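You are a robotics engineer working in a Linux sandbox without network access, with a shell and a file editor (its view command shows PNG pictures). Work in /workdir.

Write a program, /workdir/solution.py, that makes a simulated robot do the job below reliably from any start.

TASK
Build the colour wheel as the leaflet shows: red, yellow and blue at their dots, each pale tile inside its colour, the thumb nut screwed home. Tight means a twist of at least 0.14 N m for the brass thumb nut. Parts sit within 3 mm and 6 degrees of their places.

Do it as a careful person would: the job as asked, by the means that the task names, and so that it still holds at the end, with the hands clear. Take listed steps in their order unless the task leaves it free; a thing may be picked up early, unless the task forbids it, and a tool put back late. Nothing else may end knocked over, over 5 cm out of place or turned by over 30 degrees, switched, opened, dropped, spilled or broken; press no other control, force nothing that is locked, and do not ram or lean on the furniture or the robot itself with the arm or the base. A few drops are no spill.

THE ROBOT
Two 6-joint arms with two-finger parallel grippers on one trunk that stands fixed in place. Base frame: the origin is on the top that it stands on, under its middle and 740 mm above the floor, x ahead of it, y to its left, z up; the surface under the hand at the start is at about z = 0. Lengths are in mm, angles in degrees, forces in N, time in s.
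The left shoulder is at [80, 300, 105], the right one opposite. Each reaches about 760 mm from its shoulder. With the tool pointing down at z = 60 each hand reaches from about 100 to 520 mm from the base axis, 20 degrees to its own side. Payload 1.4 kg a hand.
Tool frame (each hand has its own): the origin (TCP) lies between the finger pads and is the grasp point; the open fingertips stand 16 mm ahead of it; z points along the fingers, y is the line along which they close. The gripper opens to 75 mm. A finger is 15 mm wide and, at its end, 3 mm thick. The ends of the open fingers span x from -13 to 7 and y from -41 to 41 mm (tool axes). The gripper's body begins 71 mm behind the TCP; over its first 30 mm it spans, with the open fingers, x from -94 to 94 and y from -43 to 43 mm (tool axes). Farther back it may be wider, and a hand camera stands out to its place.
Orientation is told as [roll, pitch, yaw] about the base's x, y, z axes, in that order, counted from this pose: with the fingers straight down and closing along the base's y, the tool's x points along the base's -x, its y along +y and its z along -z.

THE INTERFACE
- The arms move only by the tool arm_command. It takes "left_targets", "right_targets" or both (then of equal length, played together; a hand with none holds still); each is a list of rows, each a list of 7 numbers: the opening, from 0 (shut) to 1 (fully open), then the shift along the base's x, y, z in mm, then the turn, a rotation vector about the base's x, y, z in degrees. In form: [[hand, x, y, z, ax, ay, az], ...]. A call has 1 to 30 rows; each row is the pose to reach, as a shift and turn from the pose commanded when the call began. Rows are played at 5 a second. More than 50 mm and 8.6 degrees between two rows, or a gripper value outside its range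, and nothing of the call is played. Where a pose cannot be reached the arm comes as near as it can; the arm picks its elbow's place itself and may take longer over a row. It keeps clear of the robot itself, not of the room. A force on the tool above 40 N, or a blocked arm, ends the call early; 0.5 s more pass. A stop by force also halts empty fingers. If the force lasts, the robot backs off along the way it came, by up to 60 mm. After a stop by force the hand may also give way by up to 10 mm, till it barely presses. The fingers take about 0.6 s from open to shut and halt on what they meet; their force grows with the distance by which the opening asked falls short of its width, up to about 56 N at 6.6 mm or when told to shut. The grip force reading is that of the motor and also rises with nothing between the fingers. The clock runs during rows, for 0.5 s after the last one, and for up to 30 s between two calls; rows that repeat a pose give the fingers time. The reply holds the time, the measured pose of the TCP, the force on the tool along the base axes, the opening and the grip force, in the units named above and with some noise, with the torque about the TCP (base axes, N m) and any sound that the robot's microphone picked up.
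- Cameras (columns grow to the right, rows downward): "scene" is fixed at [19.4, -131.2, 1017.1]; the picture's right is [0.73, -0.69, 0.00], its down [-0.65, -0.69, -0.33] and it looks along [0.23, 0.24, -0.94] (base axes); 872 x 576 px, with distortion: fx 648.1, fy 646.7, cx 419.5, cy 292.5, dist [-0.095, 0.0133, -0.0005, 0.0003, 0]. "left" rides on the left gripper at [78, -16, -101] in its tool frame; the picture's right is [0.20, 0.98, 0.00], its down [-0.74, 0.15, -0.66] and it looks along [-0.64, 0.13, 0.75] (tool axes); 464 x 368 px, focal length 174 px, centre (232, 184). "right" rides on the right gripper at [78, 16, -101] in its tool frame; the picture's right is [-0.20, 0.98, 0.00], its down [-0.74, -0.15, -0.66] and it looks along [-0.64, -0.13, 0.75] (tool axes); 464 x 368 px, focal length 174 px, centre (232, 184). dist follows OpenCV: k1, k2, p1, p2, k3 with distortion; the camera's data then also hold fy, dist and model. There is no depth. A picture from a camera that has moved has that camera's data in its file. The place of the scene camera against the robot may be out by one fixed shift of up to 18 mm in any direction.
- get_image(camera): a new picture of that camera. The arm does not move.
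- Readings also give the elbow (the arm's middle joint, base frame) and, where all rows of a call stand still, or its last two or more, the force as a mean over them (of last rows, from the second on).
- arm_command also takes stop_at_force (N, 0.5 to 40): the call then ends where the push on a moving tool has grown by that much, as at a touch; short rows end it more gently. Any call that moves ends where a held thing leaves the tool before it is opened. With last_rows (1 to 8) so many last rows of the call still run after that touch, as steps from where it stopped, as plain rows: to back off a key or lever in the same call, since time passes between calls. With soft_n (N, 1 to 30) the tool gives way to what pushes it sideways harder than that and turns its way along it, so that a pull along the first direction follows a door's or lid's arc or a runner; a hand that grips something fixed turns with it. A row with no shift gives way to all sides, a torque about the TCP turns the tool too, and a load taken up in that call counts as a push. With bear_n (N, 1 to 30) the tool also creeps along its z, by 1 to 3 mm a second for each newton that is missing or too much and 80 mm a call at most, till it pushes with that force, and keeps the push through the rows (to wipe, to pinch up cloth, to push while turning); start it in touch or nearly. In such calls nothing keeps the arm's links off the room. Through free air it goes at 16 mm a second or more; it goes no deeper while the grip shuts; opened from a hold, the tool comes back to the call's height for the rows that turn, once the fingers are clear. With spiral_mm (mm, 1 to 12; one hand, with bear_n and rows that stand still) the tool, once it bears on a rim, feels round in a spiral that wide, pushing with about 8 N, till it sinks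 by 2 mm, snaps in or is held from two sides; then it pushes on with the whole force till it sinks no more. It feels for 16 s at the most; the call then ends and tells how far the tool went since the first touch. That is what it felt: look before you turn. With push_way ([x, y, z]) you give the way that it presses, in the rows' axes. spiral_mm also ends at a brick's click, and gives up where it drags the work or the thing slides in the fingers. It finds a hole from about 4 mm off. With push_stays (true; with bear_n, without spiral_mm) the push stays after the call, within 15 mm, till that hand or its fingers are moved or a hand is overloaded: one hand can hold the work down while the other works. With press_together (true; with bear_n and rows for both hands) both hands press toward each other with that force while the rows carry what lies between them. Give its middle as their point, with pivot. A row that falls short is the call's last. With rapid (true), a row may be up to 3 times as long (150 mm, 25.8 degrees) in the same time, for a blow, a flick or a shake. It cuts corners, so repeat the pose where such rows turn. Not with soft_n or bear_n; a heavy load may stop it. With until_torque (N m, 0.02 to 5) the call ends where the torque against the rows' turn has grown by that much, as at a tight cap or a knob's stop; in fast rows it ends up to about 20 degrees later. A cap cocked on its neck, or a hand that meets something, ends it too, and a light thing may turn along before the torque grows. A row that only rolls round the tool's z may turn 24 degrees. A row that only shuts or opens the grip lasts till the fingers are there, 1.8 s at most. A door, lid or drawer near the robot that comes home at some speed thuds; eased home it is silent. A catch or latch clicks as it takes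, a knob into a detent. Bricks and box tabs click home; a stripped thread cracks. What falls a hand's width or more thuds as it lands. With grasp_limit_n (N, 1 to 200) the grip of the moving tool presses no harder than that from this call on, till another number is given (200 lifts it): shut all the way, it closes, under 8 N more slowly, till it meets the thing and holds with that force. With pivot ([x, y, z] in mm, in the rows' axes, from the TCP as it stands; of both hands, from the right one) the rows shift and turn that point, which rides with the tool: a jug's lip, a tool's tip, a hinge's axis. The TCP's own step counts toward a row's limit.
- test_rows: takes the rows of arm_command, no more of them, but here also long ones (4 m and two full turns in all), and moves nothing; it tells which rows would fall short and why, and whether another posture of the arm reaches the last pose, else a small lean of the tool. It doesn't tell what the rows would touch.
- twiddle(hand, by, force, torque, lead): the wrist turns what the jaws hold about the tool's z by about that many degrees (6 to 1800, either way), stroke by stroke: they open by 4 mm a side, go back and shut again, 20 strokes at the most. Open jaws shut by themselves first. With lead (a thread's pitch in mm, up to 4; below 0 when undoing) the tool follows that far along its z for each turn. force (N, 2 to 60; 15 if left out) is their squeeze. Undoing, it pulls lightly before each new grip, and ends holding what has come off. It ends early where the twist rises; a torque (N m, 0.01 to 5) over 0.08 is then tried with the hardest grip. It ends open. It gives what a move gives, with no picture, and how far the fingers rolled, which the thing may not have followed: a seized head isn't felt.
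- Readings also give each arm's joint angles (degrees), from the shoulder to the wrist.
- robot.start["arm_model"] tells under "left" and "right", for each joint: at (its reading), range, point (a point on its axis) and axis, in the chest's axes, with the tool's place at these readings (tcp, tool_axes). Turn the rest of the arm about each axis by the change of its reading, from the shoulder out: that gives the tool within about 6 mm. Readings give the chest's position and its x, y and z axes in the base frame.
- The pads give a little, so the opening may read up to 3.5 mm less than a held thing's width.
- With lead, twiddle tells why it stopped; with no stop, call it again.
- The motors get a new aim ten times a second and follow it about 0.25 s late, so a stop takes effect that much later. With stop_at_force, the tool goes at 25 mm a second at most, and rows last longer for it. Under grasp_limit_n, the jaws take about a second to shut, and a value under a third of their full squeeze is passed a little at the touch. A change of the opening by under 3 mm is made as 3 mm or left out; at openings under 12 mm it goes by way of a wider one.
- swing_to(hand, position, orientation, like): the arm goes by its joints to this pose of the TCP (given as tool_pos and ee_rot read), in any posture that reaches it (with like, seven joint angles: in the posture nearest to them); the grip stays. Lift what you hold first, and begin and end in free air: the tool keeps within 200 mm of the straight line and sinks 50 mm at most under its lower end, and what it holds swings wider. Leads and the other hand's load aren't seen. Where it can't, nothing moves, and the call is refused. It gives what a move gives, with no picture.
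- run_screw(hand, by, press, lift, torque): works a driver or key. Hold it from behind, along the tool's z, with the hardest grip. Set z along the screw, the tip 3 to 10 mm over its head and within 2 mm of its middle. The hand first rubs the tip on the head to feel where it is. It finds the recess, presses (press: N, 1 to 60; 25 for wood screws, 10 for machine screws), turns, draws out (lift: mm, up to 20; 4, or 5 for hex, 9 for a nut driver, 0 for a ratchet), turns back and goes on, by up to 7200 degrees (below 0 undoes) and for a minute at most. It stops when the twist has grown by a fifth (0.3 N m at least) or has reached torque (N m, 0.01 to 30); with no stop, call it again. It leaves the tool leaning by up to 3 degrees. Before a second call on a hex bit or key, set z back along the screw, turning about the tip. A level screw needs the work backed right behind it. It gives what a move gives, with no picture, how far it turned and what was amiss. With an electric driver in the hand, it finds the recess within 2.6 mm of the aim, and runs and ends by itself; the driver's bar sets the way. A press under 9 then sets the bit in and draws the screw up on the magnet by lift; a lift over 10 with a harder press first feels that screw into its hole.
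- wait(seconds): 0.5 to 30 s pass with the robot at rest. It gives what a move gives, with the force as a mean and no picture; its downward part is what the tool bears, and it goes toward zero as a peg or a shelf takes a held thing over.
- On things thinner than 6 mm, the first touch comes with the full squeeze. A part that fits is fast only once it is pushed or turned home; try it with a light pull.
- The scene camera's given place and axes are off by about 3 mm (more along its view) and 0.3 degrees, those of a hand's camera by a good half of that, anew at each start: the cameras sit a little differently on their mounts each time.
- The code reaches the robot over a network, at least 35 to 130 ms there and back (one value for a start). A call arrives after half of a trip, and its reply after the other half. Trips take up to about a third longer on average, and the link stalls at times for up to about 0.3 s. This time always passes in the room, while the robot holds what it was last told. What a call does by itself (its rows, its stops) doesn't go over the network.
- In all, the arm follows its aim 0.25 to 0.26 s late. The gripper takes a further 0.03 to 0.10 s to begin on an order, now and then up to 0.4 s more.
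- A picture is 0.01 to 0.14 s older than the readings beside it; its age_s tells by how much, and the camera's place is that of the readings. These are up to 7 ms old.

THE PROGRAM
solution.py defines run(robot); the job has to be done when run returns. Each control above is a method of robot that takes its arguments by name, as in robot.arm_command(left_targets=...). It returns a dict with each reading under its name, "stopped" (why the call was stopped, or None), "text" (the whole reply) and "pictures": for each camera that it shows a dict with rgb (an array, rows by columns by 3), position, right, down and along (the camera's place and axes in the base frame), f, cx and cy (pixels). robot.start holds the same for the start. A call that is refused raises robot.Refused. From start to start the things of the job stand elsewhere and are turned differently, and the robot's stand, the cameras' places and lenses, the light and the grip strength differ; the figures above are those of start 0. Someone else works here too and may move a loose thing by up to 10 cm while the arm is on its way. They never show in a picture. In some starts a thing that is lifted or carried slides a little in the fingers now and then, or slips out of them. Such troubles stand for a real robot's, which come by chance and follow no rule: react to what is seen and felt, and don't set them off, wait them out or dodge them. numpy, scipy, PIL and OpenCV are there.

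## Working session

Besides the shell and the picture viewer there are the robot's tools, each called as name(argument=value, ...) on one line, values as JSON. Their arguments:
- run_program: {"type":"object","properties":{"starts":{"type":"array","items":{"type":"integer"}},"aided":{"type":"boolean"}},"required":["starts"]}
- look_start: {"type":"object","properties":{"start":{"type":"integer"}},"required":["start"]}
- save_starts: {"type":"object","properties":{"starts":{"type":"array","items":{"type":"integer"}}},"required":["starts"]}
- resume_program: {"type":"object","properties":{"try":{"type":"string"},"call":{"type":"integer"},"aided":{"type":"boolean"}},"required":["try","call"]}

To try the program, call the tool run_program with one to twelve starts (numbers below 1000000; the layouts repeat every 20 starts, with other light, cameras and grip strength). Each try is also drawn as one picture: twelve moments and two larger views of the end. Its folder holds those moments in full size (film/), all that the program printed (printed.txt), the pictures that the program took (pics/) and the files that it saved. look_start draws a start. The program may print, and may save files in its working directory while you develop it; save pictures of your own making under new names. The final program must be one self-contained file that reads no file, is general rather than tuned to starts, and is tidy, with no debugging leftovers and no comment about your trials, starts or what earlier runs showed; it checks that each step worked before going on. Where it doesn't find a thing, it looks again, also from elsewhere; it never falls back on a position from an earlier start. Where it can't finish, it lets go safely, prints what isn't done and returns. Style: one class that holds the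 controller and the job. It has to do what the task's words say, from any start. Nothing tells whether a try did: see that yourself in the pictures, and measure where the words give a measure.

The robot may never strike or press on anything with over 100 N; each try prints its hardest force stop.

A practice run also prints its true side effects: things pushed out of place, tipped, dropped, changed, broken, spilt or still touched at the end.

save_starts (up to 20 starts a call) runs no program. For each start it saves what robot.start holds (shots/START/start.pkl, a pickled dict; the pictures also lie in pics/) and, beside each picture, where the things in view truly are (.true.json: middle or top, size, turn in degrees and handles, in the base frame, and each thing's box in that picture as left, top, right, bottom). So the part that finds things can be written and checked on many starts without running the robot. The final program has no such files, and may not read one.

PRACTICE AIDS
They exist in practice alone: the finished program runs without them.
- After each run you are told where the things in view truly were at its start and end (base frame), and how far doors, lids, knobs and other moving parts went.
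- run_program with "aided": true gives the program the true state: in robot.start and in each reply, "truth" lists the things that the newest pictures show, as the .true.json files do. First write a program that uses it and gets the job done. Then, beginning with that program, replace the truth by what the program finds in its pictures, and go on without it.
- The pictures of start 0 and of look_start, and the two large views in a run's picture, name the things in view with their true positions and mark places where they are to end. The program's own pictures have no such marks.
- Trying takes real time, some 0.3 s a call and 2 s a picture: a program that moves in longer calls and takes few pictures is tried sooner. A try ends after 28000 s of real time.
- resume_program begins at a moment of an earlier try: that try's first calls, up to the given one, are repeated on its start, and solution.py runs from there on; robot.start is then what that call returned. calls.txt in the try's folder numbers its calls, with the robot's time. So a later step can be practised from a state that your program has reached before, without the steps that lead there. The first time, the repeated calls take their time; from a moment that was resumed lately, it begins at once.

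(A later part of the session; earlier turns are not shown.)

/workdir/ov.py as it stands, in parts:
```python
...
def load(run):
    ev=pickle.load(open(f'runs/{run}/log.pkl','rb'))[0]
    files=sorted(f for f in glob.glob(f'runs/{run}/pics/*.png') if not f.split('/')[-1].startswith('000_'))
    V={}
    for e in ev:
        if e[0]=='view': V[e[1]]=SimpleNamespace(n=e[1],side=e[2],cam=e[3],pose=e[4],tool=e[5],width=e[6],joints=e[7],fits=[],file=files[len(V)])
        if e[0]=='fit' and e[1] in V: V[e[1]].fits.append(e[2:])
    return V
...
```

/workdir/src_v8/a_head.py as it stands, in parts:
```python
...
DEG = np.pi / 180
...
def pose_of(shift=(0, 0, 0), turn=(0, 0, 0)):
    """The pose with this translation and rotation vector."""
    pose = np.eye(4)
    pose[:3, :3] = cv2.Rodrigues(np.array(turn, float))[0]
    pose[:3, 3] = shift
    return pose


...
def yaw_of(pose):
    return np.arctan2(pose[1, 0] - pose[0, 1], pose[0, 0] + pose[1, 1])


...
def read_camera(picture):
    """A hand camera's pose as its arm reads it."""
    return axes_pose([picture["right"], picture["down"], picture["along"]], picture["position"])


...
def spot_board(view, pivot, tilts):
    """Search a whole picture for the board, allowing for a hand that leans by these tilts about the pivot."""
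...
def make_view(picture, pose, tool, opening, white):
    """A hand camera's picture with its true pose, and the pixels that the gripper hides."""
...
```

run_program(starts=[40000,40101,40202,40303,40404,40505,40606,40707,40808,40909,41010,41111])

```text
start 40000: the program ran to its end; ended at 1478 s after 609 calls; force stops 0; side effects: none; picture: runs/038_start40000/film.png
truly, at the start (base frame, mm): colour wheel board middle [374.0, 117.0, 34.0], turned -89.0 degrees; large red tile middle [356.0, -140.0, 18.0], turned -86.0 degrees; large orange tile middle [454.0, 431.0, 18.0], turned -102.0 degrees; large yellow tile middle [273.0, 431.0, 18.0], turned 80.0 degrees; large green tile middle [258.0, -132.0, 18.0], turned -100.0 degrees; large blue tile middle [360.0, 427.0, 18.0], turned -76.0 degrees; large purple tile middle [456.0, -149.0, 18.0], turned 92.0 degrees; small pale red tile middle [266.0, 311.0, 18.0], turned -60.0 degrees; small pale orange tile middle [319.0, -233.0, 18.0], turned 1.0 degrees; small pale yellow tile middle [389.0, -236.0, 18.0], turned -174.0 degrees; small pale green tile middle [399.0, 314.0, 18.0], turned -110.0 degrees; small pale blue tile middle [249.0, -227.0, 18.0], turned -24.0 degrees; small pale purple tile middle [334.0, 310.0, 18.0], turned 70.0 degrees; wooden spacer middle [468.0, 310.0, 16.0], turned -90.0 degrees; black pointer middle [300.0, -288.0, 11.0], turned -94.0 degrees; brass thumb nut middle [448.0, -279.0, 11.0], turned 86.0 degrees
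truly, at the end (base frame, mm): colour wheel board middle [374.0, 118.0, 34.0], turned -89.0 degrees; large red tile middle [448.0, 119.0, 25.0], turned -89.0 degrees; large orange tile middle [411.0, 54.0, 25.0], turned -149.0 degrees; large yellow tile middle [337.0, 52.0, 25.0], turned 151.0 degrees; large green tile middle [299.0, 117.0, 25.0], turned 91.0 degrees; large blue tile middle [336.0, 181.0, 25.0], turned 31.0 degrees; large purple tile middle [410.0, 183.0, 25.0], turned -29.0 degrees; small pale red tile middle [411.0, 118.0, 25.0], turned -89.0 degrees; small pale orange tile middle [392.0, 86.0, 25.0], turned -149.0 degrees; small pale yellow tile middle [356.0, 85.0, 25.0], turned 151.0 degrees; small pale green tile middle [336.0, 117.0, 25.0], turned 91.0 degrees; small pale blue tile middle [355.0, 149.0, 25.0], turned 31.0 degrees; small pale purple tile middle [392.0, 150.0, 25.0], turned -30.0 degrees; wooden spacer middle [373.0, 117.0, 31.0], turned 32.0 degrees; black pointer middle [373.0, 117.0, 50.0], turned 32.0 degrees; brass thumb nut middle [374.0, 118.0, 65.0], turned 151.0 degrees
The thumb nut isn't in the fingers.
The thumb nut needs another try.
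The colour wheel is built and its nut is tight.

start 40101: the program ran to its end; ended at 1102 s after 507 calls; force stops 0; side effects: none; picture: runs/038_start40101/film.png
truly, at the start (base frame, mm): colour wheel board middle [339.0, -5.0, 34.0], turned -91.0 degrees; large red tile middle [333.0, -225.0, 18.0], turned -77.0 degrees; large orange tile middle [442.0, 314.0, 18.0], turned -111.0 degrees; large yellow tile middle [264.0, 343.0, 18.0], turned 71.0 degrees; large green tile middle [235.0, -233.0, 18.0], turned -91.0 degrees; large blue tile middle [349.0, 325.0, 18.0], turned -85.0 degrees; large purple tile middle [433.0, -216.0, 18.0], turned 101.0 degrees; small pale red tile middle [238.0, 226.0, 18.0], turned -69.0 degrees; small pale orange tile middle [312.0, -321.0, 18.0], turned 10.0 degrees; small pale yellow tile middle [382.0, -313.0, 18.0], turned -165.0 degrees; small pale green tile middle [370.0, 208.0, 18.0], turned -119.0 degrees; small pale blue tile middle [242.0, -328.0, 18.0], turned -15.0 degrees; small pale purple tile middle [305.0, 214.0, 18.0], turned 61.0 degrees; wooden spacer middle [437.0, 192.0, 16.0], turned -99.0 degrees; black pointer middle [303.0, -380.0, 11.0], turned -85.0 degrees; brass thumb nut middle [447.0, -346.0, 11.0], turned 95.0 degrees
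truly, at the end (base frame, mm): colour wheel board middle [339.0, -5.0, 34.0], turned -91.0 degrees; large red tile middle [414.0, -7.0, 25.0], turned -91.0 degrees; large orange tile middle [375.0, -70.0, 25.0], turned -151.0 degrees; large yellow tile middle [301.0, -69.0, 25.0], turned 149.0 degrees; large green tile middle [265.0, -3.0, 25.0], turned 88.0 degrees; large blue tile middle [304.0, 60.0, 25.0], turned 29.0 degrees; large purple tile middle [378.0, 59.0, 25.0], turned -32.0 degrees; small pale red tile middle [376.0, -5.0, 25.0], turned -91.0 degrees; small pale orange tile middle [358.0, -37.0, 25.0], turned -151.0 degrees; small pale yellow tile middle [320.0, -37.0, 25.0], turned 148.0 degrees; small pale green tile middle [303.0, -3.0, 25.0], turned 89.0 degrees; small pale blue tile middle [322.0, 28.0, 25.0], turned 29.0 degrees; small pale purple tile middle [359.0, 27.0, 25.0], turned -32.0 degrees; wooden spacer middle [340.0, -4.0, 31.0], turned -102.0 degrees; black pointer middle [339.0, -5.0, 50.0], turned -152.0 degrees; brass thumb nut middle [339.0, -5.0, 65.0], turned -55.0 degrees
The colour wheel is built and its nut is tight.

start 40202: the program ran to its end; ended at 1098 s after 485 calls; force stops 0; side effects: none; picture: runs/038_start40202/film.png
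truly, at the start (base frame, mm): colour wheel board middle [253.0, 106.0, 34.0], turned -94.0 degrees; large red tile middle [292.0, -143.0, 18.0], turned -75.0 degrees; large orange tile middle [381.0, 427.0, 18.0], turned -102.0 degrees; large yellow tile middle [201.0, 426.0, 18.0], turned 80.0 degrees; large blue tile middle [287.0, 422.0, 18.0], turned -76.0 degrees; large purple tile middle [393.0, -132.0, 18.0], turned 103.0 degrees; small pale red tile middle [194.0, 306.0, 18.0], turned -60.0 degrees; small pale orange tile middle [275.0, -241.0, 18.0], turned 12.0 degrees; small pale yellow tile middle [344.0, -230.0, 18.0], turned -163.0 degrees; small pale green tile middle [327.0, 310.0, 18.0], turned -110.0 degrees; small pale blue tile middle [205.0, -249.0, 18.0], turned -13.0 degrees; small pale purple tile middle [262.0, 305.0, 18.0], turned 70.0 degrees; wooden spacer middle [396.0, 306.0, 16.0], turned -90.0 degrees; black pointer middle [267.0, -299.0, 11.0], turned -83.0 degrees; brass thumb nut middle [410.0, -261.0, 11.0], turned 97.0 degrees; tile tray middle [293.0, 375.0, 7.0], turned -90.0 degrees
truly, at the end (base frame, mm): colour wheel board middle [253.0, 106.0, 34.0], turned -94.0 degrees; large red tile middle [327.0, 101.0, 25.0], turned -94.0 degrees; large orange tile middle [285.0, 40.0, 25.0], turned -154.0 degrees; large yellow tile middle [211.0, 44.0, 25.0], turned 146.0 degrees; large green tile middle [178.0, 112.0, 25.0], turned 86.0 degrees; large blue tile middle [220.0, 173.0, 25.0], turned 26.0 degrees; large purple tile middle [294.0, 168.0, 25.0], turned -34.0 degrees; small pale red tile middle [290.0, 105.0, 25.0], turned -94.0 degrees; small pale orange tile middle [269.0, 73.0, 25.0], turned -154.0 degrees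; small pale yellow tile middle [232.0, 76.0, 25.0], turned 146.0 degrees; small pale green tile middle [215.0, 109.0, 25.0], turned 86.0 degrees; small pale blue tile middle [237.0, 140.0, 25.0], turned 26.0 degrees; small pale purple tile middle [273.0, 137.0, 25.0], turned -35.0 degrees; wooden spacer middle [252.0, 107.0, 31.0], turned 57.0 degrees; black pointer middle [253.0, 106.0, 50.0], turned 25.0 degrees; brass thumb nut middle [253.0, 106.0, 65.0], turned 123.0 degrees
The colour wheel is built and its nut is tight.

start 40303: the program ran to its end; ended at 1184 s after 564 calls; force stops 0; side effects: none; picture: runs/038_start40303/film.png
truly, at the start (base frame, mm): colour wheel board middle [335.0, -5.0, 34.0], turned -88.0 degrees; large red tile middle [329.0, -221.0, 18.0], turned -78.0 degrees; large orange tile middle [444.0, 326.0, 18.0], turned -103.0 degrees; large yellow tile middle [263.0, 330.0, 18.0], turned 79.0 degrees; large green tile middle [231.0, -226.0, 18.0], turned -92.0 degrees; large blue tile middle [350.0, 324.0, 18.0], turned -77.0 degrees; large purple tile middle [429.0, -215.0, 18.0], turned 100.0 degrees; small pale red tile middle [254.0, 210.0, 18.0], turned -61.0 degrees; small pale orange tile middle [305.0, -317.0, 18.0], turned 9.0 degrees; small pale yellow tile middle [375.0, -311.0, 18.0], turned -166.0 degrees; small pale green tile middle [387.0, 211.0, 18.0], turned -111.0 degrees; small pale blue tile middle [235.0, -322.0, 18.0], turned -16.0 degrees; small pale purple tile middle [322.0, 207.0, 18.0], turned 69.0 degrees; wooden spacer middle [456.0, 205.0, 16.0], turned -91.0 degrees; black pointer middle [294.0, -375.0, 11.0], turned -86.0 degrees; brass thumb nut middle [439.0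, -345.0, 11.0], turned 94.0 degrees
truly, at the end (base frame, mm): colour wheel board middle [335.0, -5.0, 34.0], turned -88.0 degrees; large red tile middle [410.0, -3.0, 25.0], turned -88.0 degrees; large orange tile middle [374.0, -68.0, 25.0], turned -148.0 degrees; large yellow tile middle [300.0, -71.0, 25.0], turned 153.0 degrees; large green tile middle [260.0, -8.0, 25.0], turned 92.0 degrees; large blue tile middle [295.0, 58.0, 25.0], turned 32.0 degrees; large purple tile middle [370.0, 60.0, 25.0], turned -28.0 degrees; small pale red tile middle [372.0, -3.0, 25.0], turned -88.0 degrees; small pale orange tile middle [355.0, -37.0, 25.0], turned -148.0 degrees; small pale yellow tile middle [318.0, -38.0, 25.0], turned 153.0 degrees; small pale green tile middle [298.0, -6.0, 25.0], turned 93.0 degrees; small pale blue tile middle [315.0, 26.0, 25.0], turned 32.0 degrees; small pale purple tile middle [352.0, 27.0, 25.0], turned -28.0 degrees; wooden spacer middle [335.0, -5.0, 31.0], turned -147.0 degrees; black pointer middle [335.0, -6.0, 50.0], turned -147.0 degrees; brass thumb nut middle [335.0, -5.0, 65.0], turned 158.0 degrees
The colour wheel is built and its nut is tight.

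start 40404: the program ran to its end; ended at 1295 s after 565 calls; force stops 0; side effects: none; picture: runs/038_start40404/film.png
truly, at the start (base frame, mm): colour wheel board middle [349.0, 107.0, 34.0], turned -97.0 degrees; large red tile middle [350.0, -142.0, 18.0], turned -84.0 degrees; large orange tile middle [454.0, 431.0, 18.0], turned -102.0 degrees; large yellow tile middle [273.0, 431.0, 18.0], turned 80.0 degrees; large blue tile middle [360.0, 409.0, 18.0], turned 117.0 degrees; large purple tile middle [451.0, -147.0, 18.0], turned 94.0 degrees; small pale red tile middle [266.0, 311.0, 18.0], turned -60.0 degrees; small pale orange tile middle [317.0, -236.0, 18.0], turned 3.0 degrees; small pale yellow tile middle [387.0, -236.0, 18.0], turned -172.0 degrees; small pale green tile middle [399.0, 314.0, 18.0], turned -110.0 degrees; small pale blue tile middle [247.0, -233.0, 18.0], turned -22.0 degrees; small pale purple tile middle [334.0, 310.0, 18.0], turned 70.0 degrees; wooden spacer middle [468.0, 310.0, 16.0], turned -90.0 degrees; black pointer middle [300.0, -292.0, 11.0], turned -92.0 degrees; brass thumb nut middle [448.0, -277.0, 11.0], turned 88.0 degrees; tile tray middle [365.0, 380.0, 7.0], turned -90.0 degrees
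truly, at the end (base frame, mm): colour wheel board middle [349.0, 107.0, 34.0], turned -97.0 degrees; large red tile middle [423.0, 98.0, 25.0], turned -97.0 degrees; large orange tile middle [378.0, 39.0, 25.0], turned -157.0 degrees; large yellow tile middle [304.0, 47.0, 25.0], turned 143.0 degrees; large green tile middle [275.0, 116.0, 25.0], turned 83.0 degrees; large blue tile middle [320.0, 176.0, 25.0], turned 23.0 degrees; large purple tile middle [393.0, 167.0, 25.0], turned -37.0 degrees; small pale red tile middle [385.0, 103.0, 25.0], turned -97.0 degrees; small pale orange tile middle [364.0, 73.0, 25.0], turned -157.0 degrees; small pale yellow tile middle [327.0, 78.0, 25.0], turned 142.0 degrees; small pale green tile middle [312.0, 112.0, 25.0], turned 83.0 degrees; small pale blue tile middle [334.0, 141.0, 25.0], turned 22.0 degrees; small pale purple tile middle [371.0, 137.0, 25.0], turned -37.0 degrees; wooden spacer middle [349.0, 108.0, 31.0], turned -128.0 degrees; black pointer middle [349.0, 108.0, 50.0], turned -158.0 degrees; brass thumb nut middle [349.0, 107.0, 65.0], turned 171.0 degrees
The pale orange tile needs another try.
The colour wheel is built and its nut is tight.

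start 40505: the program ran to its end; ended at 1258 s after 569 calls; force stops 0; side effects: none; picture: runs/038_start40505/film.png
truly, at the start (base frame, mm): colour wheel board middle [270.0, 17.0, 34.0], turned -91.0 degrees; large red tile middle [313.0, -234.0, 18.0], turned 78.0 degrees; large orange tile middle [404.0, 331.0, 18.0], turned -102.0 degrees; large yellow tile middle [223.0, 331.0, 18.0], turned 80.0 degrees; large green tile middle [194.0, -222.0, 18.0], turned -98.0 degrees; large blue tile middle [310.0, 327.0, 18.0], turned -76.0 degrees; large purple tile middle [392.0, -231.0, 18.0], turned 94.0 degrees; small pale red tile middle [216.0, 211.0, 18.0], turned -60.0 degrees; small pale orange tile middle [259.0, -320.0, 18.0], turned 3.0 degrees; small pale yellow tile middle [329.0, -320.0, 18.0], turned -172.0 degrees; small pale green tile middle [349.0, 214.0, 18.0], turned -110.0 degrees; small pale blue tile middle [189.0, -318.0, 18.0], turned -22.0 degrees; small pale purple tile middle [284.0, 210.0, 18.0], turned 70.0 degrees; wooden spacer middle [418.0, 210.0, 16.0], turned -90.0 degrees; black pointer middle [242.0, -376.0, 11.0], turned -92.0 degrees; brass thumb nut middle [390.0, -361.0, 11.0], turned 88.0 degrees
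truly, at the end (base frame, mm): colour wheel board middle [187.0, -11.0, 34.0], turned -80.0 degrees; large red tile middle [260.0, 3.0, 25.0], turned -80.0 degrees; large orange tile middle [235.0, -67.0, 25.0], turned -140.0 degrees; large yellow tile middle [162.0, -81.0, 25.0], turned 160.0 degrees; large green tile middle [114.0, -24.0, 25.0], turned 100.0 degrees; large blue tile middle [139.0, 46.0, 25.0], turned 40.0 degrees; large purple tile middle [212.0, 59.0, 25.0], turned -20.0 degrees; small pale red tile middle [223.0, -4.0, 25.0], turned -80.0 degrees; small pale orange tile middle [211.0, -39.0, 25.0], turned -140.0 degrees; small pale yellow tile middle [174.0, -45.0, 25.0], turned 160.0 degrees; small pale green tile middle [151.0, -17.0, 25.0], turned 100.0 degrees; small pale blue tile middle [163.0, 17.0, 25.0], turned 40.0 degrees; small pale purple tile middle [200.0, 24.0, 25.0], turned -20.0 degrees; wooden spacer middle [187.0, -10.0, 31.0], turned 40.0 degrees; black pointer middle [187.0, -11.0, 50.0], turned 40.0 degrees; brass thumb nut middle [187.0, -11.0, 65.0], turned 130.0 degrees
The thumb nut isn't in the fingers.
The thumb nut needs another try.
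The thumb nut isn't in the fingers.
The thumb nut needs another try.
The thumb nut isn't in the fingers.
The thumb nut needs another try.
The colour wheel is built and its nut is tight.

start 40606: the program ran to its end; ended at 1053 s after 466 calls; force stops 0; side effects: none; picture: runs/038_start40606/film.png
truly, at the start (base frame, mm): colour wheel board middle [268.0, 48.0, 34.0], turned -97.0 degrees; large red tile middle [293.0, -188.0, 18.0], turned -81.0 degrees; large orange tile middle [404.0, 381.0, 18.0], turned -102.0 degrees; large yellow tile middle [223.0, 381.0, 18.0], turned 80.0 degrees; large green tile middle [195.0, -189.0, 18.0], turned -95.0 degrees; large blue tile middle [310.0, 377.0, 18.0], turned -76.0 degrees; large purple tile middle [394.0, -186.0, 18.0], turned 97.0 degrees; small pale red tile middle [216.0, 261.0, 18.0], turned -60.0 degrees; small pale orange tile middle [266.0, -283.0, 18.0], turned 6.0 degrees; small pale yellow tile middle [336.0, -279.0, 18.0], turned -169.0 degrees; small pale green tile middle [349.0, 264.0, 18.0], turned -110.0 degrees; small pale blue tile middle [196.0, -285.0, 18.0], turned -19.0 degrees; small pale purple tile middle [284.0, 260.0, 18.0], turned 70.0 degrees; wooden spacer middle [418.0, 260.0, 16.0], turned -90.0 degrees; black pointer middle [252.0, -340.0, 11.0], turned -89.0 degrees; brass thumb nut middle [399.0, -317.0, 11.0], turned 91.0 degrees
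truly, at the end (base frame, mm): colour wheel board middle [268.0, 47.0, 34.0], turned -97.0 degrees; large red tile middle [342.0, 38.0, 25.0], turned -97.0 degrees; large orange tile middle [297.0, -21.0, 25.0], turned -158.0 degrees; large yellow tile middle [223.0, -12.0, 25.0], turned 143.0 degrees; large green tile middle [194.0, 56.0, 25.0], turned 83.0 degrees; large blue tile middle [239.0, 116.0, 25.0], turned 23.0 degrees; large purple tile middle [313.0, 106.0, 25.0], turned -37.0 degrees; small pale red tile middle [305.0, 43.0, 25.0], turned -97.0 degrees; small pale orange tile middle [283.0, 13.0, 25.0], turned -157.0 degrees; small pale yellow tile middle [246.0, 18.0, 25.0], turned 142.0 degrees; small pale green tile middle [231.0, 52.0, 25.0], turned 83.0 degrees; small pale blue tile middle [253.0, 81.0, 25.0], turned 23.0 degrees; small pale purple tile middle [291.0, 77.0, 25.0], turned -38.0 degrees; wooden spacer middle [269.0, 48.0, 31.0], turned -128.0 degrees; black pointer middle [269.0, 48.0, 50.0], turned 22.0 degrees; brass thumb nut middle [268.0, 47.0, 65.0], turned 143.0 degrees
The colour wheel is built and its nut is tight.

start 40707: the program ran to its end; ended at 1216 s after 508 calls; force stops 0; side effects: none; picture: runs/038_start40707/film.png
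truly, at the start (base frame, mm): colour wheel board middle [331.0, -102.0, 34.0], turned -97.0 degrees; large red tile middle [353.0, -332.0, 18.0], turned -84.0 degrees; large orange tile middle [446.0, 226.0, 18.0], turned -104.0 degrees; large yellow tile middle [266.0, 234.0, 18.0], turned 78.0 degrees; large blue tile middle [354.0, 214.0, 18.0], turned -129.0 degrees; large purple tile middle [454.0, -337.0, 18.0], turned 94.0 degrees; small pale red tile middle [254.0, 114.0, 18.0], turned -62.0 degrees; small pale orange tile middle [320.0, -426.0, 18.0], turned 3.0 degrees; small pale yellow tile middle [390.0, -426.0, 18.0], turned -172.0 degrees; small pale green tile middle [387.0, 112.0, 18.0], turned -112.0 degrees; small pale blue tile middle [250.0, -423.0, 18.0], turned -22.0 degrees; small pale purple tile middle [321.0, 110.0, 18.0], turned 68.0 degrees; wooden spacer middle [455.0, 105.0, 16.0], turned -92.0 degrees; black pointer middle [303.0, -482.0, 11.0], turned -92.0 degrees; brass thumb nut middle [450.0, -467.0, 11.0], turned 88.0 degrees; tile and pointer tray middle [351.0, -392.0, 7.0], turned -92.0 degrees
truly, at the end (base frame, mm): colour wheel board middle [332.0, -100.0, 34.0], turned -98.0 degrees; large red tile middle [406.0, -111.0, 25.0], turned -98.0 degrees; large orange tile middle [360.0, -169.0, 25.0], turned -157.0 degrees; large yellow tile middle [287.0, -159.0, 25.0], turned 143.0 degrees; large green tile middle [258.0, -90.0, 25.0], turned 82.0 degrees; large blue tile middle [304.0, -31.0, 25.0], turned 23.0 degrees; large purple tile middle [378.0, -42.0, 25.0], turned -38.0 degrees; small pale red tile middle [368.0, -106.0, 25.0], turned -98.0 degrees; small pale orange tile middle [346.0, -135.0, 25.0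], turned -158.0 degrees; small pale yellow tile middle [310.0, -130.0, 25.0], turned 142.0 degrees; small pale green tile middle [295.0, -95.0, 25.0], turned 83.0 degrees; small pale blue tile middle [318.0, -67.0, 25.0], turned 22.0 degrees; small pale purple tile middle [354.0, -71.0, 25.0], turned -38.0 degrees; wooden spacer middle [332.0, -100.0, 31.0], turned -9.0 degrees; black pointer middle [332.0, -100.0, 50.0], turned -158.0 degrees; brass thumb nut middle [332.0, -100.0, 65.0], turned 140.0 degrees
The colour wheel is built and its nut is tight.

start 40808: the program ran to its end; ended at 1231 s after 559 calls; force stops 0; side effects: none; picture: runs/038_start40808/film.png
truly, at the start (base frame, mm): colour wheel board middle [323.0, 88.0, 34.0], turned -90.0 degrees; large red tile middle [365.0, -120.0, 18.0], turned -82.0 degrees; large orange tile middle [444.0, 401.0, 18.0], turned -105.0 degrees; large yellow tile middle [264.0, 412.0, 18.0], turned 77.0 degrees; large green tile middle [267.0, -120.0, 18.0], turned -96.0 degrees; large blue tile middle [350.0, 403.0, 18.0], turned -79.0 degrees; large purple tile middle [465.0, -122.0, 18.0], turned 96.0 degrees; small pale red tile middle [251.0, 292.0, 18.0], turned -63.0 degrees; small pale orange tile middle [335.0, -215.0, 18.0], turned 5.0 degrees; small pale yellow tile middle [405.0, -213.0, 18.0], turned -170.0 degrees; small pale green tile middle [383.0, 288.0, 18.0], turned -113.0 degrees; small pale blue tile middle [265.0, -215.0, 18.0], turned -20.0 degrees; small pale purple tile middle [318.0, 287.0, 18.0], turned 67.0 degrees; wooden spacer middle [452.0, 280.0, 16.0], turned -93.0 degrees; black pointer middle [320.0, -272.0, 11.0], turned -90.0 degrees;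 brass thumb nut middle [467.0, -252.0, 11.0], turned 90.0 degrees
truly, at the end (base frame, mm): colour wheel board middle [324.0, 87.0, 34.0], turned -90.0 degrees; large red tile middle [399.0, 88.0, 25.0], turned -90.0 degrees; large orange tile middle [362.0, 23.0, 25.0], turned -150.0 degrees; large yellow tile middle [288.0, 22.0, 25.0], turned 151.0 degrees; large green tile middle [250.0, 86.0, 25.0], turned 91.0 degrees; large blue tile middle [287.0, 152.0, 25.0], turned 30.0 degrees; large purple tile middle [361.0, 153.0, 25.0], turned -29.0 degrees; small pale red tile middle [361.0, 88.0, 25.0], turned -91.0 degrees; small pale orange tile middle [344.0, 55.0, 25.0], turned -149.0 degrees; small pale yellow tile middle [306.0, 55.0, 25.0], turned 150.0 degrees; small pale green tile middle [287.0, 88.0, 25.0], turned 90.0 degrees; small pale blue tile middle [306.0, 119.0, 25.0], turned 30.0 degrees; small pale purple tile middle [343.0, 120.0, 25.0], turned -30.0 degrees; wooden spacer middle [324.0, 87.0, 31.0], turned 58.0 degrees; black pointer middle [324.0, 87.0, 50.0], turned -150.0 degrees; brass thumb nut middle [324.0, 87.0, 65.0], turned -59.0 degrees
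The pale blue tile needs another try.
The colour wheel is built and its nut is tight.

start 40909: the program ran to its end; ended at 1167 s after 487 calls; force stops 0; side effects: none; picture: runs/038_start40909/film.png
truly, at the start (base frame, mm): colour wheel board middle [358.0, -6.0, 34.0], turned -88.0 degrees; large red tile middle [348.0, -247.0, 18.0], turned -175.0 degrees; large orange tile middle [437.0, 319.0, 18.0], turned -103.0 degrees; large yellow tile middle [257.0, 322.0, 18.0], turned 79.0 degrees; large green tile middle [245.0, -213.0, 18.0], turned -101.0 degrees; large blue tile middle [343.0, 316.0, 18.0], turned -77.0 degrees; large purple tile middle [443.0, -232.0, 18.0], turned 91.0 degrees; small pale red tile middle [248.0, 202.0, 18.0], turned -61.0 degrees; small pale orange tile middle [305.0, -314.0, 18.0], turned 0.0 degrees; small pale yellow tile middle [375.0, -318.0, 18.0], turned -175.0 degrees; small pale green tile middle [381.0, 203.0, 18.0], turned -111.0 degrees; small pale blue tile middle [235.0, -308.0, 18.0], turned -25.0 degrees; small pale purple tile middle [316.0, 199.0, 18.0], turned 69.0 degrees; wooden spacer middle [450.0, 198.0, 16.0], turned -91.0 degrees; black pointer middle [286.0, -370.0, 11.0], turned -95.0 degrees; brass thumb nut middle [434.0, -362.0, 11.0], turned 85.0 degrees
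truly, at the end (base frame, mm): colour wheel board middle [358.0, -6.0, 34.0], turned -89.0 degrees; large red tile middle [432.0, -5.0, 25.0], turned -89.0 degrees; large orange tile middle [397.0, -70.0, 25.0], turned -149.0 degrees; large yellow tile middle [323.0, -72.0, 25.0], turned 152.0 degrees; large green tile middle [283.0, -9.0, 25.0], turned 91.0 degrees; large blue tile middle [319.0, 57.0, 25.0], turned 31.0 degrees; large purple tile middle [394.0, 59.0, 25.0], turned -28.0 degrees; small pale red tile middle [395.0, -5.0, 25.0], turned -89.0 degrees; small pale orange tile middle [378.0, -38.0, 25.0], turned -149.0 degrees; small pale yellow tile middle [340.0, -39.0, 25.0], turned 151.0 degrees; small pale green tile middle [321.0, -7.0, 25.0], turned 91.0 degrees; small pale blue tile middle [338.0, 25.0, 25.0], turned 31.0 degrees; small pale purple tile middle [376.0, 26.0, 25.0], turned -29.0 degrees; wooden spacer middle [358.0, -6.0, 31.0], turned -149.0 degrees; black pointer middle [358.0, -7.0, 50.0], turned -149.0 degrees; brass thumb nut middle [358.0, -6.0, 65.0], turned -34.0 degrees
The colour wheel is built and its nut is tight.

start 41010: the program ran to its end; ended at 1224 s after 510 calls; force stops 1, the hardest at 40 N; side effects: none; picture: runs/038_start41010/film.png
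truly, at the start (base frame, mm): colour wheel board middle [313.0, 4.0, 34.0], turned -86.0 degrees; large red tile middle [352.0, -242.0, 18.0], turned -87.0 degrees; large orange tile middle [454.0, 331.0, 18.0], turned -102.0 degrees; large yellow tile middle [273.0, 331.0, 18.0], turned 80.0 degrees; large green tile middle [254.0, -233.0, 18.0], turned -101.0 degrees; large blue tile middle [360.0, 327.0, 18.0], turned -76.0 degrees; large purple tile middle [452.0, -252.0, 18.0], turned 91.0 degrees; small pale red tile middle [266.0, 211.0, 18.0], turned -60.0 degrees; small pale orange tile middle [315.0, -334.0, 18.0], turned 0.0 degrees; small pale yellow tile middle [384.0, -338.0, 18.0], turned -175.0 degrees; small pale green tile middle [399.0, 214.0, 18.0], turned -110.0 degrees; small pale blue tile middle [245.0, -328.0, 18.0], turned -25.0 degrees; small pale purple tile middle [334.0, 210.0, 18.0], turned 70.0 degrees; wooden spacer middle [468.0, 210.0, 16.0], turned -90.0 degrees; black pointer middle [295.0, -390.0, 11.0], turned -95.0 degrees; brass thumb nut middle [443.0, -382.0, 11.0], turned 85.0 degrees
truly, at the end (base frame, mm): colour wheel board middle [314.0, 5.0, 34.0], turned -87.0 degrees; large red tile middle [388.0, 9.0, 25.0], turned -87.0 degrees; large orange tile middle [354.0, -58.0, 25.0], turned -146.0 degrees; large yellow tile middle [281.0, -62.0, 25.0], turned 153.0 degrees; large green tile middle [239.0, 0.0, 25.0], turned 93.0 degrees; large blue tile middle [272.0, 67.0, 25.0], turned 34.0 degrees; large purple tile middle [347.0, 71.0, 25.0], turned -26.0 degrees; small pale red tile middle [350.0, 8.0, 25.0], turned -86.0 degrees; small pale orange tile middle [334.0, -26.0, 25.0], turned -146.0 degrees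; small pale yellow tile middle [297.0, -28.0, 25.0], turned 154.0 degrees; small pale green tile middle [277.0, 3.0, 25.0], turned 93.0 degrees; small pale blue tile middle [293.0, 36.0, 25.0], turned 33.0 degrees; small pale purple tile middle [330.0, 38.0, 25.0], turned -26.0 degrees; wooden spacer middle [313.0, 5.0, 31.0], turned -146.0 degrees; black pointer middle [314.0, 5.0, 50.0], turned 33.0 degrees; brass thumb nut middle [314.0, 5.0, 65.0], turned -32.0 degrees
The large blue tile isn't in the fingers.
The large blue tile needs another try.
The colour wheel is built and its nut is tight.

start 41111: the program ran to its end; ended at 1078 s after 467 calls; force stops 0; side effects: none; picture: runs/038_start41111/film.png
truly, at the start (base frame, mm): colour wheel board middle [351.0, -52.0, 34.0], turned -85.0 degrees; large red tile middle [347.0, -283.0, 18.0], turned -81.0 degrees; large orange tile middle [440.0, 274.0, 18.0], turned -101.0 degrees; large yellow tile middle [260.0, 270.0, 18.0], turned 81.0 degrees; large green tile middle [249.0, -283.0, 18.0], turned -95.0 degrees; large blue tile middle [346.0, 268.0, 18.0], turned -75.0 degrees; large purple tile middle [448.0, -282.0, 18.0], turned 97.0 degrees; small pale red tile middle [255.0, 150.0, 18.0], turned -59.0 degrees; small pale orange tile middle [319.0, -378.0, 18.0], turned 6.0 degrees; small pale yellow tile middle [389.0, -375.0, 18.0], turned -169.0 degrees; small pale green tile middle [388.0, 156.0, 18.0], turned -109.0 degrees; small pale blue tile middle [249.0, -379.0, 18.0], turned -19.0 degrees; small pale purple tile middle [323.0, 150.0, 18.0], turned 71.0 degrees; wooden spacer middle [457.0, 154.0, 16.0], turned -89.0 degrees; black pointer middle [305.0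, -435.0, 11.0], turned -89.0 degrees; brass thumb nut middle [452.0, -413.0, 11.0], turned 91.0 degrees
truly, at the end (base frame, mm): colour wheel board middle [352.0, -52.0, 34.0], turned -86.0 degrees; large red tile middle [426.0, -46.0, 25.0], turned -86.0 degrees; large orange tile middle [393.0, -114.0, 25.0], turned -145.0 degrees; large yellow tile middle [320.0, -118.0, 25.0], turned 154.0 degrees; large green tile middle [277.0, -58.0, 25.0], turned 94.0 degrees; large blue tile middle [310.0, 10.0, 25.0], turned 34.0 degrees; large purple tile middle [384.0, 15.0, 25.0], turned -26.0 degrees; small pale red tile middle [388.0, -49.0, 25.0], turned -85.0 degrees; small pale orange tile middle [372.0, -83.0, 25.0], turned -146.0 degrees; small pale yellow tile middle [336.0, -85.0, 25.0], turned 155.0 degrees; small pale green tile middle [315.0, -54.0, 25.0], turned 94.0 degrees; small pale blue tile middle [331.0, -21.0, 25.0], turned 35.0 degrees; small pale purple tile middle [367.0, -18.0, 25.0], turned -26.0 degrees; wooden spacer middle [352.0, -51.0, 31.0], turned 34.0 degrees; black pointer middle [352.0, -52.0, 50.0], turned -146.0 degrees; brass thumb nut middle [352.0, -52.0, 65.0], turned 155.0 degrees
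The pale purple tile needs another try.
The colour wheel is built and its nut is tight.
```

```bash
cd /workdir; ls runs/038_start40505 runs/038_start40505/film; grep -n -i "stop\|left the" runs/038_start40505/calls.txt runs/038_start41010/calls.txt runs/038_start40000/calls.txt | cut -c1-260 | head -20; head -5 runs/038_start40505/calls.txt | cut -c1-250
```

```text
runs/038_start40505:
calls.txt
film
film.png
pics
printed.txt
solution.py

runs/038_start40505/film:
00_0s.png
01_48s.png
02_85s.png
03_133s.png
04_202s.png
05_283s.png
06_447s.png
07_629s.png
08_826s.png
09_969s.png
10_1135s.png
11_1258s.png
1 3.2 s arm_command
2 3.3 s get_image
3 8.0 s arm_command
4 8.1 s get_image
5 12.3 s arm_command
```

View /workdir/runs/038_start40505/film.png

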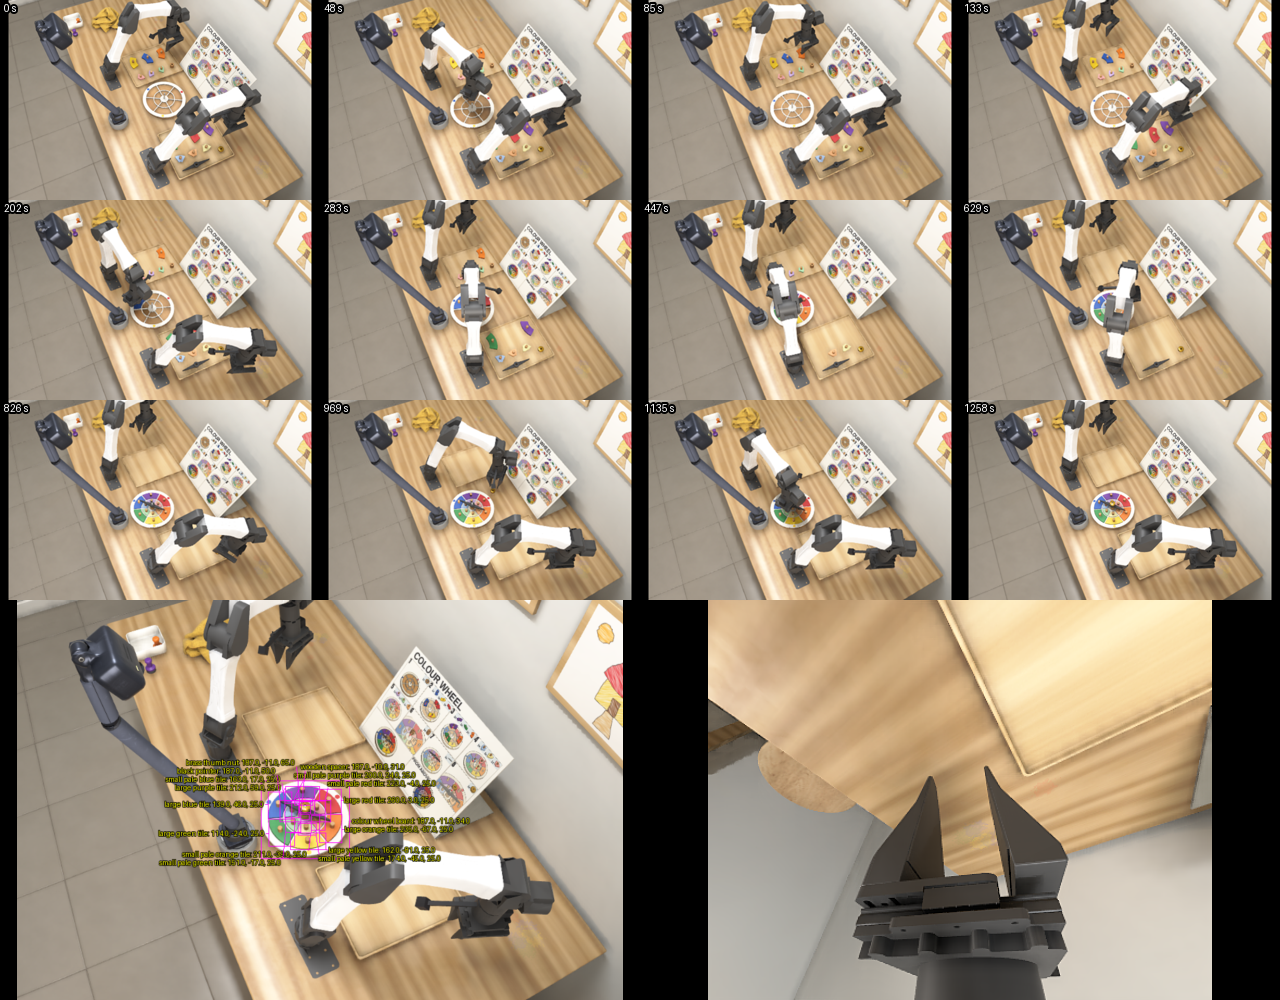

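```bash
cd /workdir && head -24 runs/038_start40505/calls.txt | tr '\n' ';'; cat > tmp/bd.py <<'EOF'
import sys,glob,json
exec(open('src/a_head.py').read()+open('src/b_arm.py').read())
run=sys.argv[1]
F=sorted(glob.glob(f'runs/{run}/pics/*_[lr]*.png'),key=lambda f:int(f.split('/')[-1].split('_')[0]))
ims=[]
for f in F[:int(sys.argv[2])]:
    j=json.load(open(f[:-4]+'.json')); rgb=cv2.imread(f)[...,::-1].copy()
    pose=read_camera(j); j['rgb']=rgb
    view=make_view(j,pose,pose@pose_of((0,0,-500)),10,np.ones(3))
    fit=spot_board(view,pose[:3,3]*[1,1,0]+[0,0,140],[np.array([a,b])*DEG for a in(-4,0,4) for b in (-4,0,4)])
    print(f.split('/')[-1],None if fit is None else (fit.pose[:3,3].round(),round(yaw_of(fit.pose)/DEG),round(fit.share,2)))
    ims.append(rgb)
ims+=[ims[0]*0]*(-len(ims)%3)
cv2.imwrite('tmp/a.png',np.vstack([np.hstack(ims[k:k+3]) for k in range(0,len(ims),3)])[...,::-1])
EOF
python3 tmp/bd.py 038_start40505 9
```

```text
1 3.2 s arm_command;2 3.3 s get_image;3 8.0 s arm_command;4 8.1 s get_image;5 12.3 s arm_command;6 12.3 s get_image;7 16.6 s arm_command;8 16.6 s get_image;9 20.8 s arm_command;10 20.9 s get_image;11 23.6 s arm_command;12 26.8 s arm_command;13 29.6 s arm_command;14 29.6 s get_image;15 31.3 s arm_command;16 34.5 s arm_command;17 34.5 s get_image;18 39.0 s arm_command;19 39.0 s get_image;20 43.3 s arm_command;21 43.4 s get_image;22 47.6 s arm_command;23 47.6 s get_image;24 51.8 s arm_command;000_left.png None
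000_right.png None
002_left.png (array([187., -10.,  13.]), 7, np.float64(1.0))
005_left.png (array([187., -27.,  24.]), 8, np.float64(0.91))
007_left.png (array([187., -24.,  21.]), 7, np.float64(0.94))
010_left.png (array([187., -27.,  24.]), 7, np.float64(0.91))
012_left.png (array([188., -28.,  30.]), 8, np.float64(0.92))
018_left.png (array([182., -26.,  27.]), 8, np.float64(0.65))
021_left.png (array([192., -17.,  18.]), 8, np.float64(1.0))
```

View /workdir/tmp/a.png

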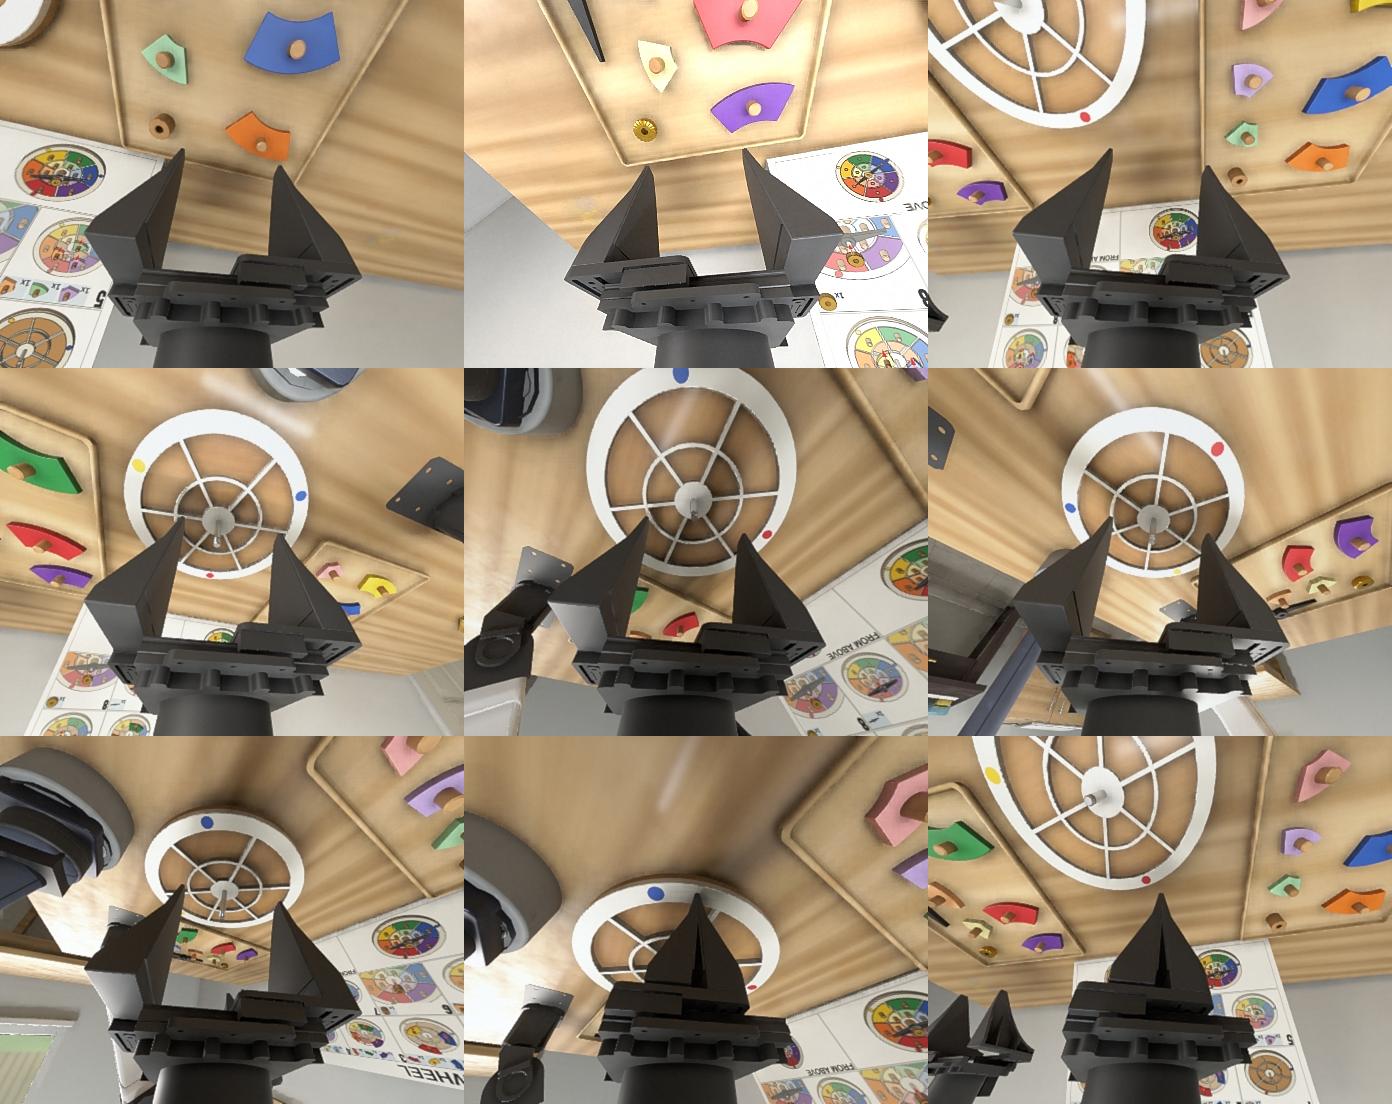

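```bash
cd /workdir && sed -n 48,90p runs/038_start41010/calls.txt | tr '\n' ';'; cat > tmp/ms.py <<'EOF'
import sys,glob,cv2,numpy as np
run=sys.argv[1]; a,b=int(sys.argv[2]),int(sys.argv[3])
F=sorted(glob.glob(f'runs/{run}/pics/*_[lr]*.png'),key=lambda f:int(f.split('/')[-1].split('_')[0]))[2:]
T=[l.split() for l in open(f'runs/{run}/calls.txt') if 'get_image' in l]
ims=[]
for f,t in list(zip(F,T))[a:b]:
    im=cv2.imread(f); cv2.putText(im,f"c{t[0]} {t[1]}s {f.split('/')[-1][:-4]}",(4,360),0,.55,(0,255,255),1); ims.append(im)
ims+=[ims[0]*0]*(-len(ims)%3)
cv2.imwrite('tmp/a.png',np.vstack([np.hstack(ims[k:k+3]) for k in range(0,len(ims),3)]))
EOF
python3 tmp/ms.py 038_start41010 19 31
```

```text
48 119.1 s arm_command;49 123.8 s arm_command;50 124.0 s get_image;51 129.5 s arm_command;52 129.6 s get_image;53 135.7 s arm_command;54 135.8 s get_image;55 143.6 s arm_command;56 147.6 s arm_command;57 147.7 s get_image;58 155.2 s arm_command;59 159.3 s arm_command;60 159.4 s get_image;61 165.2 s arm_command;62 165.3 s get_image;63 173.2 s arm_command;64 177.2 s arm_command;65 177.3 s get_image;66 184.4 s arm_command;67 188.5 s arm_command;68 188.6 s get_image;69 194.7 s arm_command;70 198.9 s arm_command;71 199.0 s get_image;72 206.1 s arm_command;73 210.1 s arm_command;74 210.2 s get_image;75 217.3 s arm_command;76 220.7 s arm_command;77 220.8 s get_image;78 226.7 s arm_command;79 229.9 s arm_command;80 230.1 s get_image;81 236.4 s arm_command;82 239.9 s arm_command;83 240.0 s get_image;84 246.6 s arm_command;85 252.3 s arm_command;86 252.4 s get_image;87 255.9 s arm_command;88 256.0 s get_image;89 258.8 s arm_command;90 259.7 s arm_command;
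```

View /workdir/tmp/a.png

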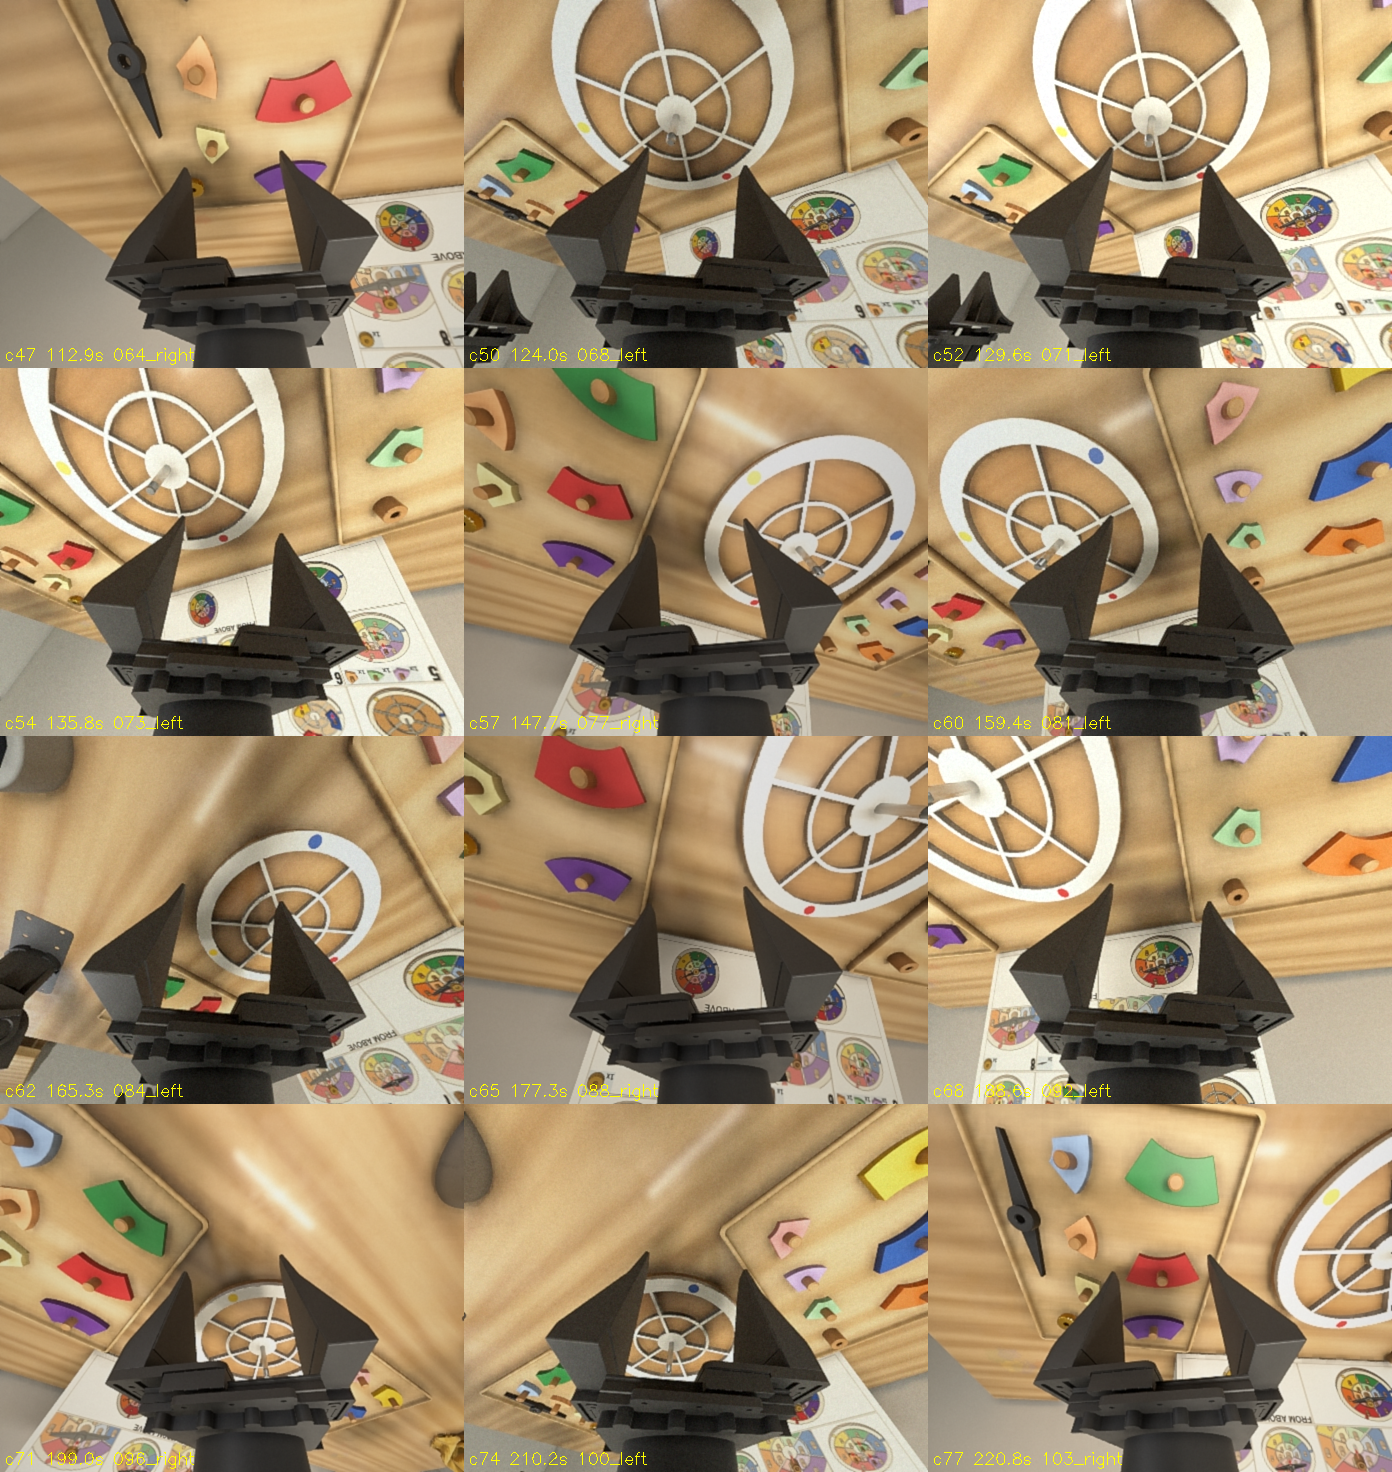

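```bash
cd /workdir && sed -n 84,112p runs/038_start41010/calls.txt | tr '\n' ';'; python3 tmp/ms.py 038_start41010 31 40
```

```text
84 246.6 s arm_command;85 252.3 s arm_command;86 252.4 s get_image;87 255.9 s arm_command;88 256.0 s get_image;89 258.8 s arm_command;90 259.7 s arm_command;91 260.9 s arm_command;92 262.5 s arm_command;93 266.1 s arm_command;94 266.2 s get_image;95 274.4 s arm_command;96 274.4 s get_image;97 278.2 s arm_command;98 278.3 s get_image;99 281.1 s arm_command;100 282.7 s arm_command;101 284.3 s arm_command;102 284.4 s get_image;103 289.3 s arm_command;104 292.1 s arm_command;105 293.3 s arm_command;106 294.9 s arm_command;107 300.3 s arm_command;108 305.4 s arm_command;109 305.5 s get_image;110 308.6 s arm_command;111 311.8 s arm_command;112 311.9 s get_image;
```

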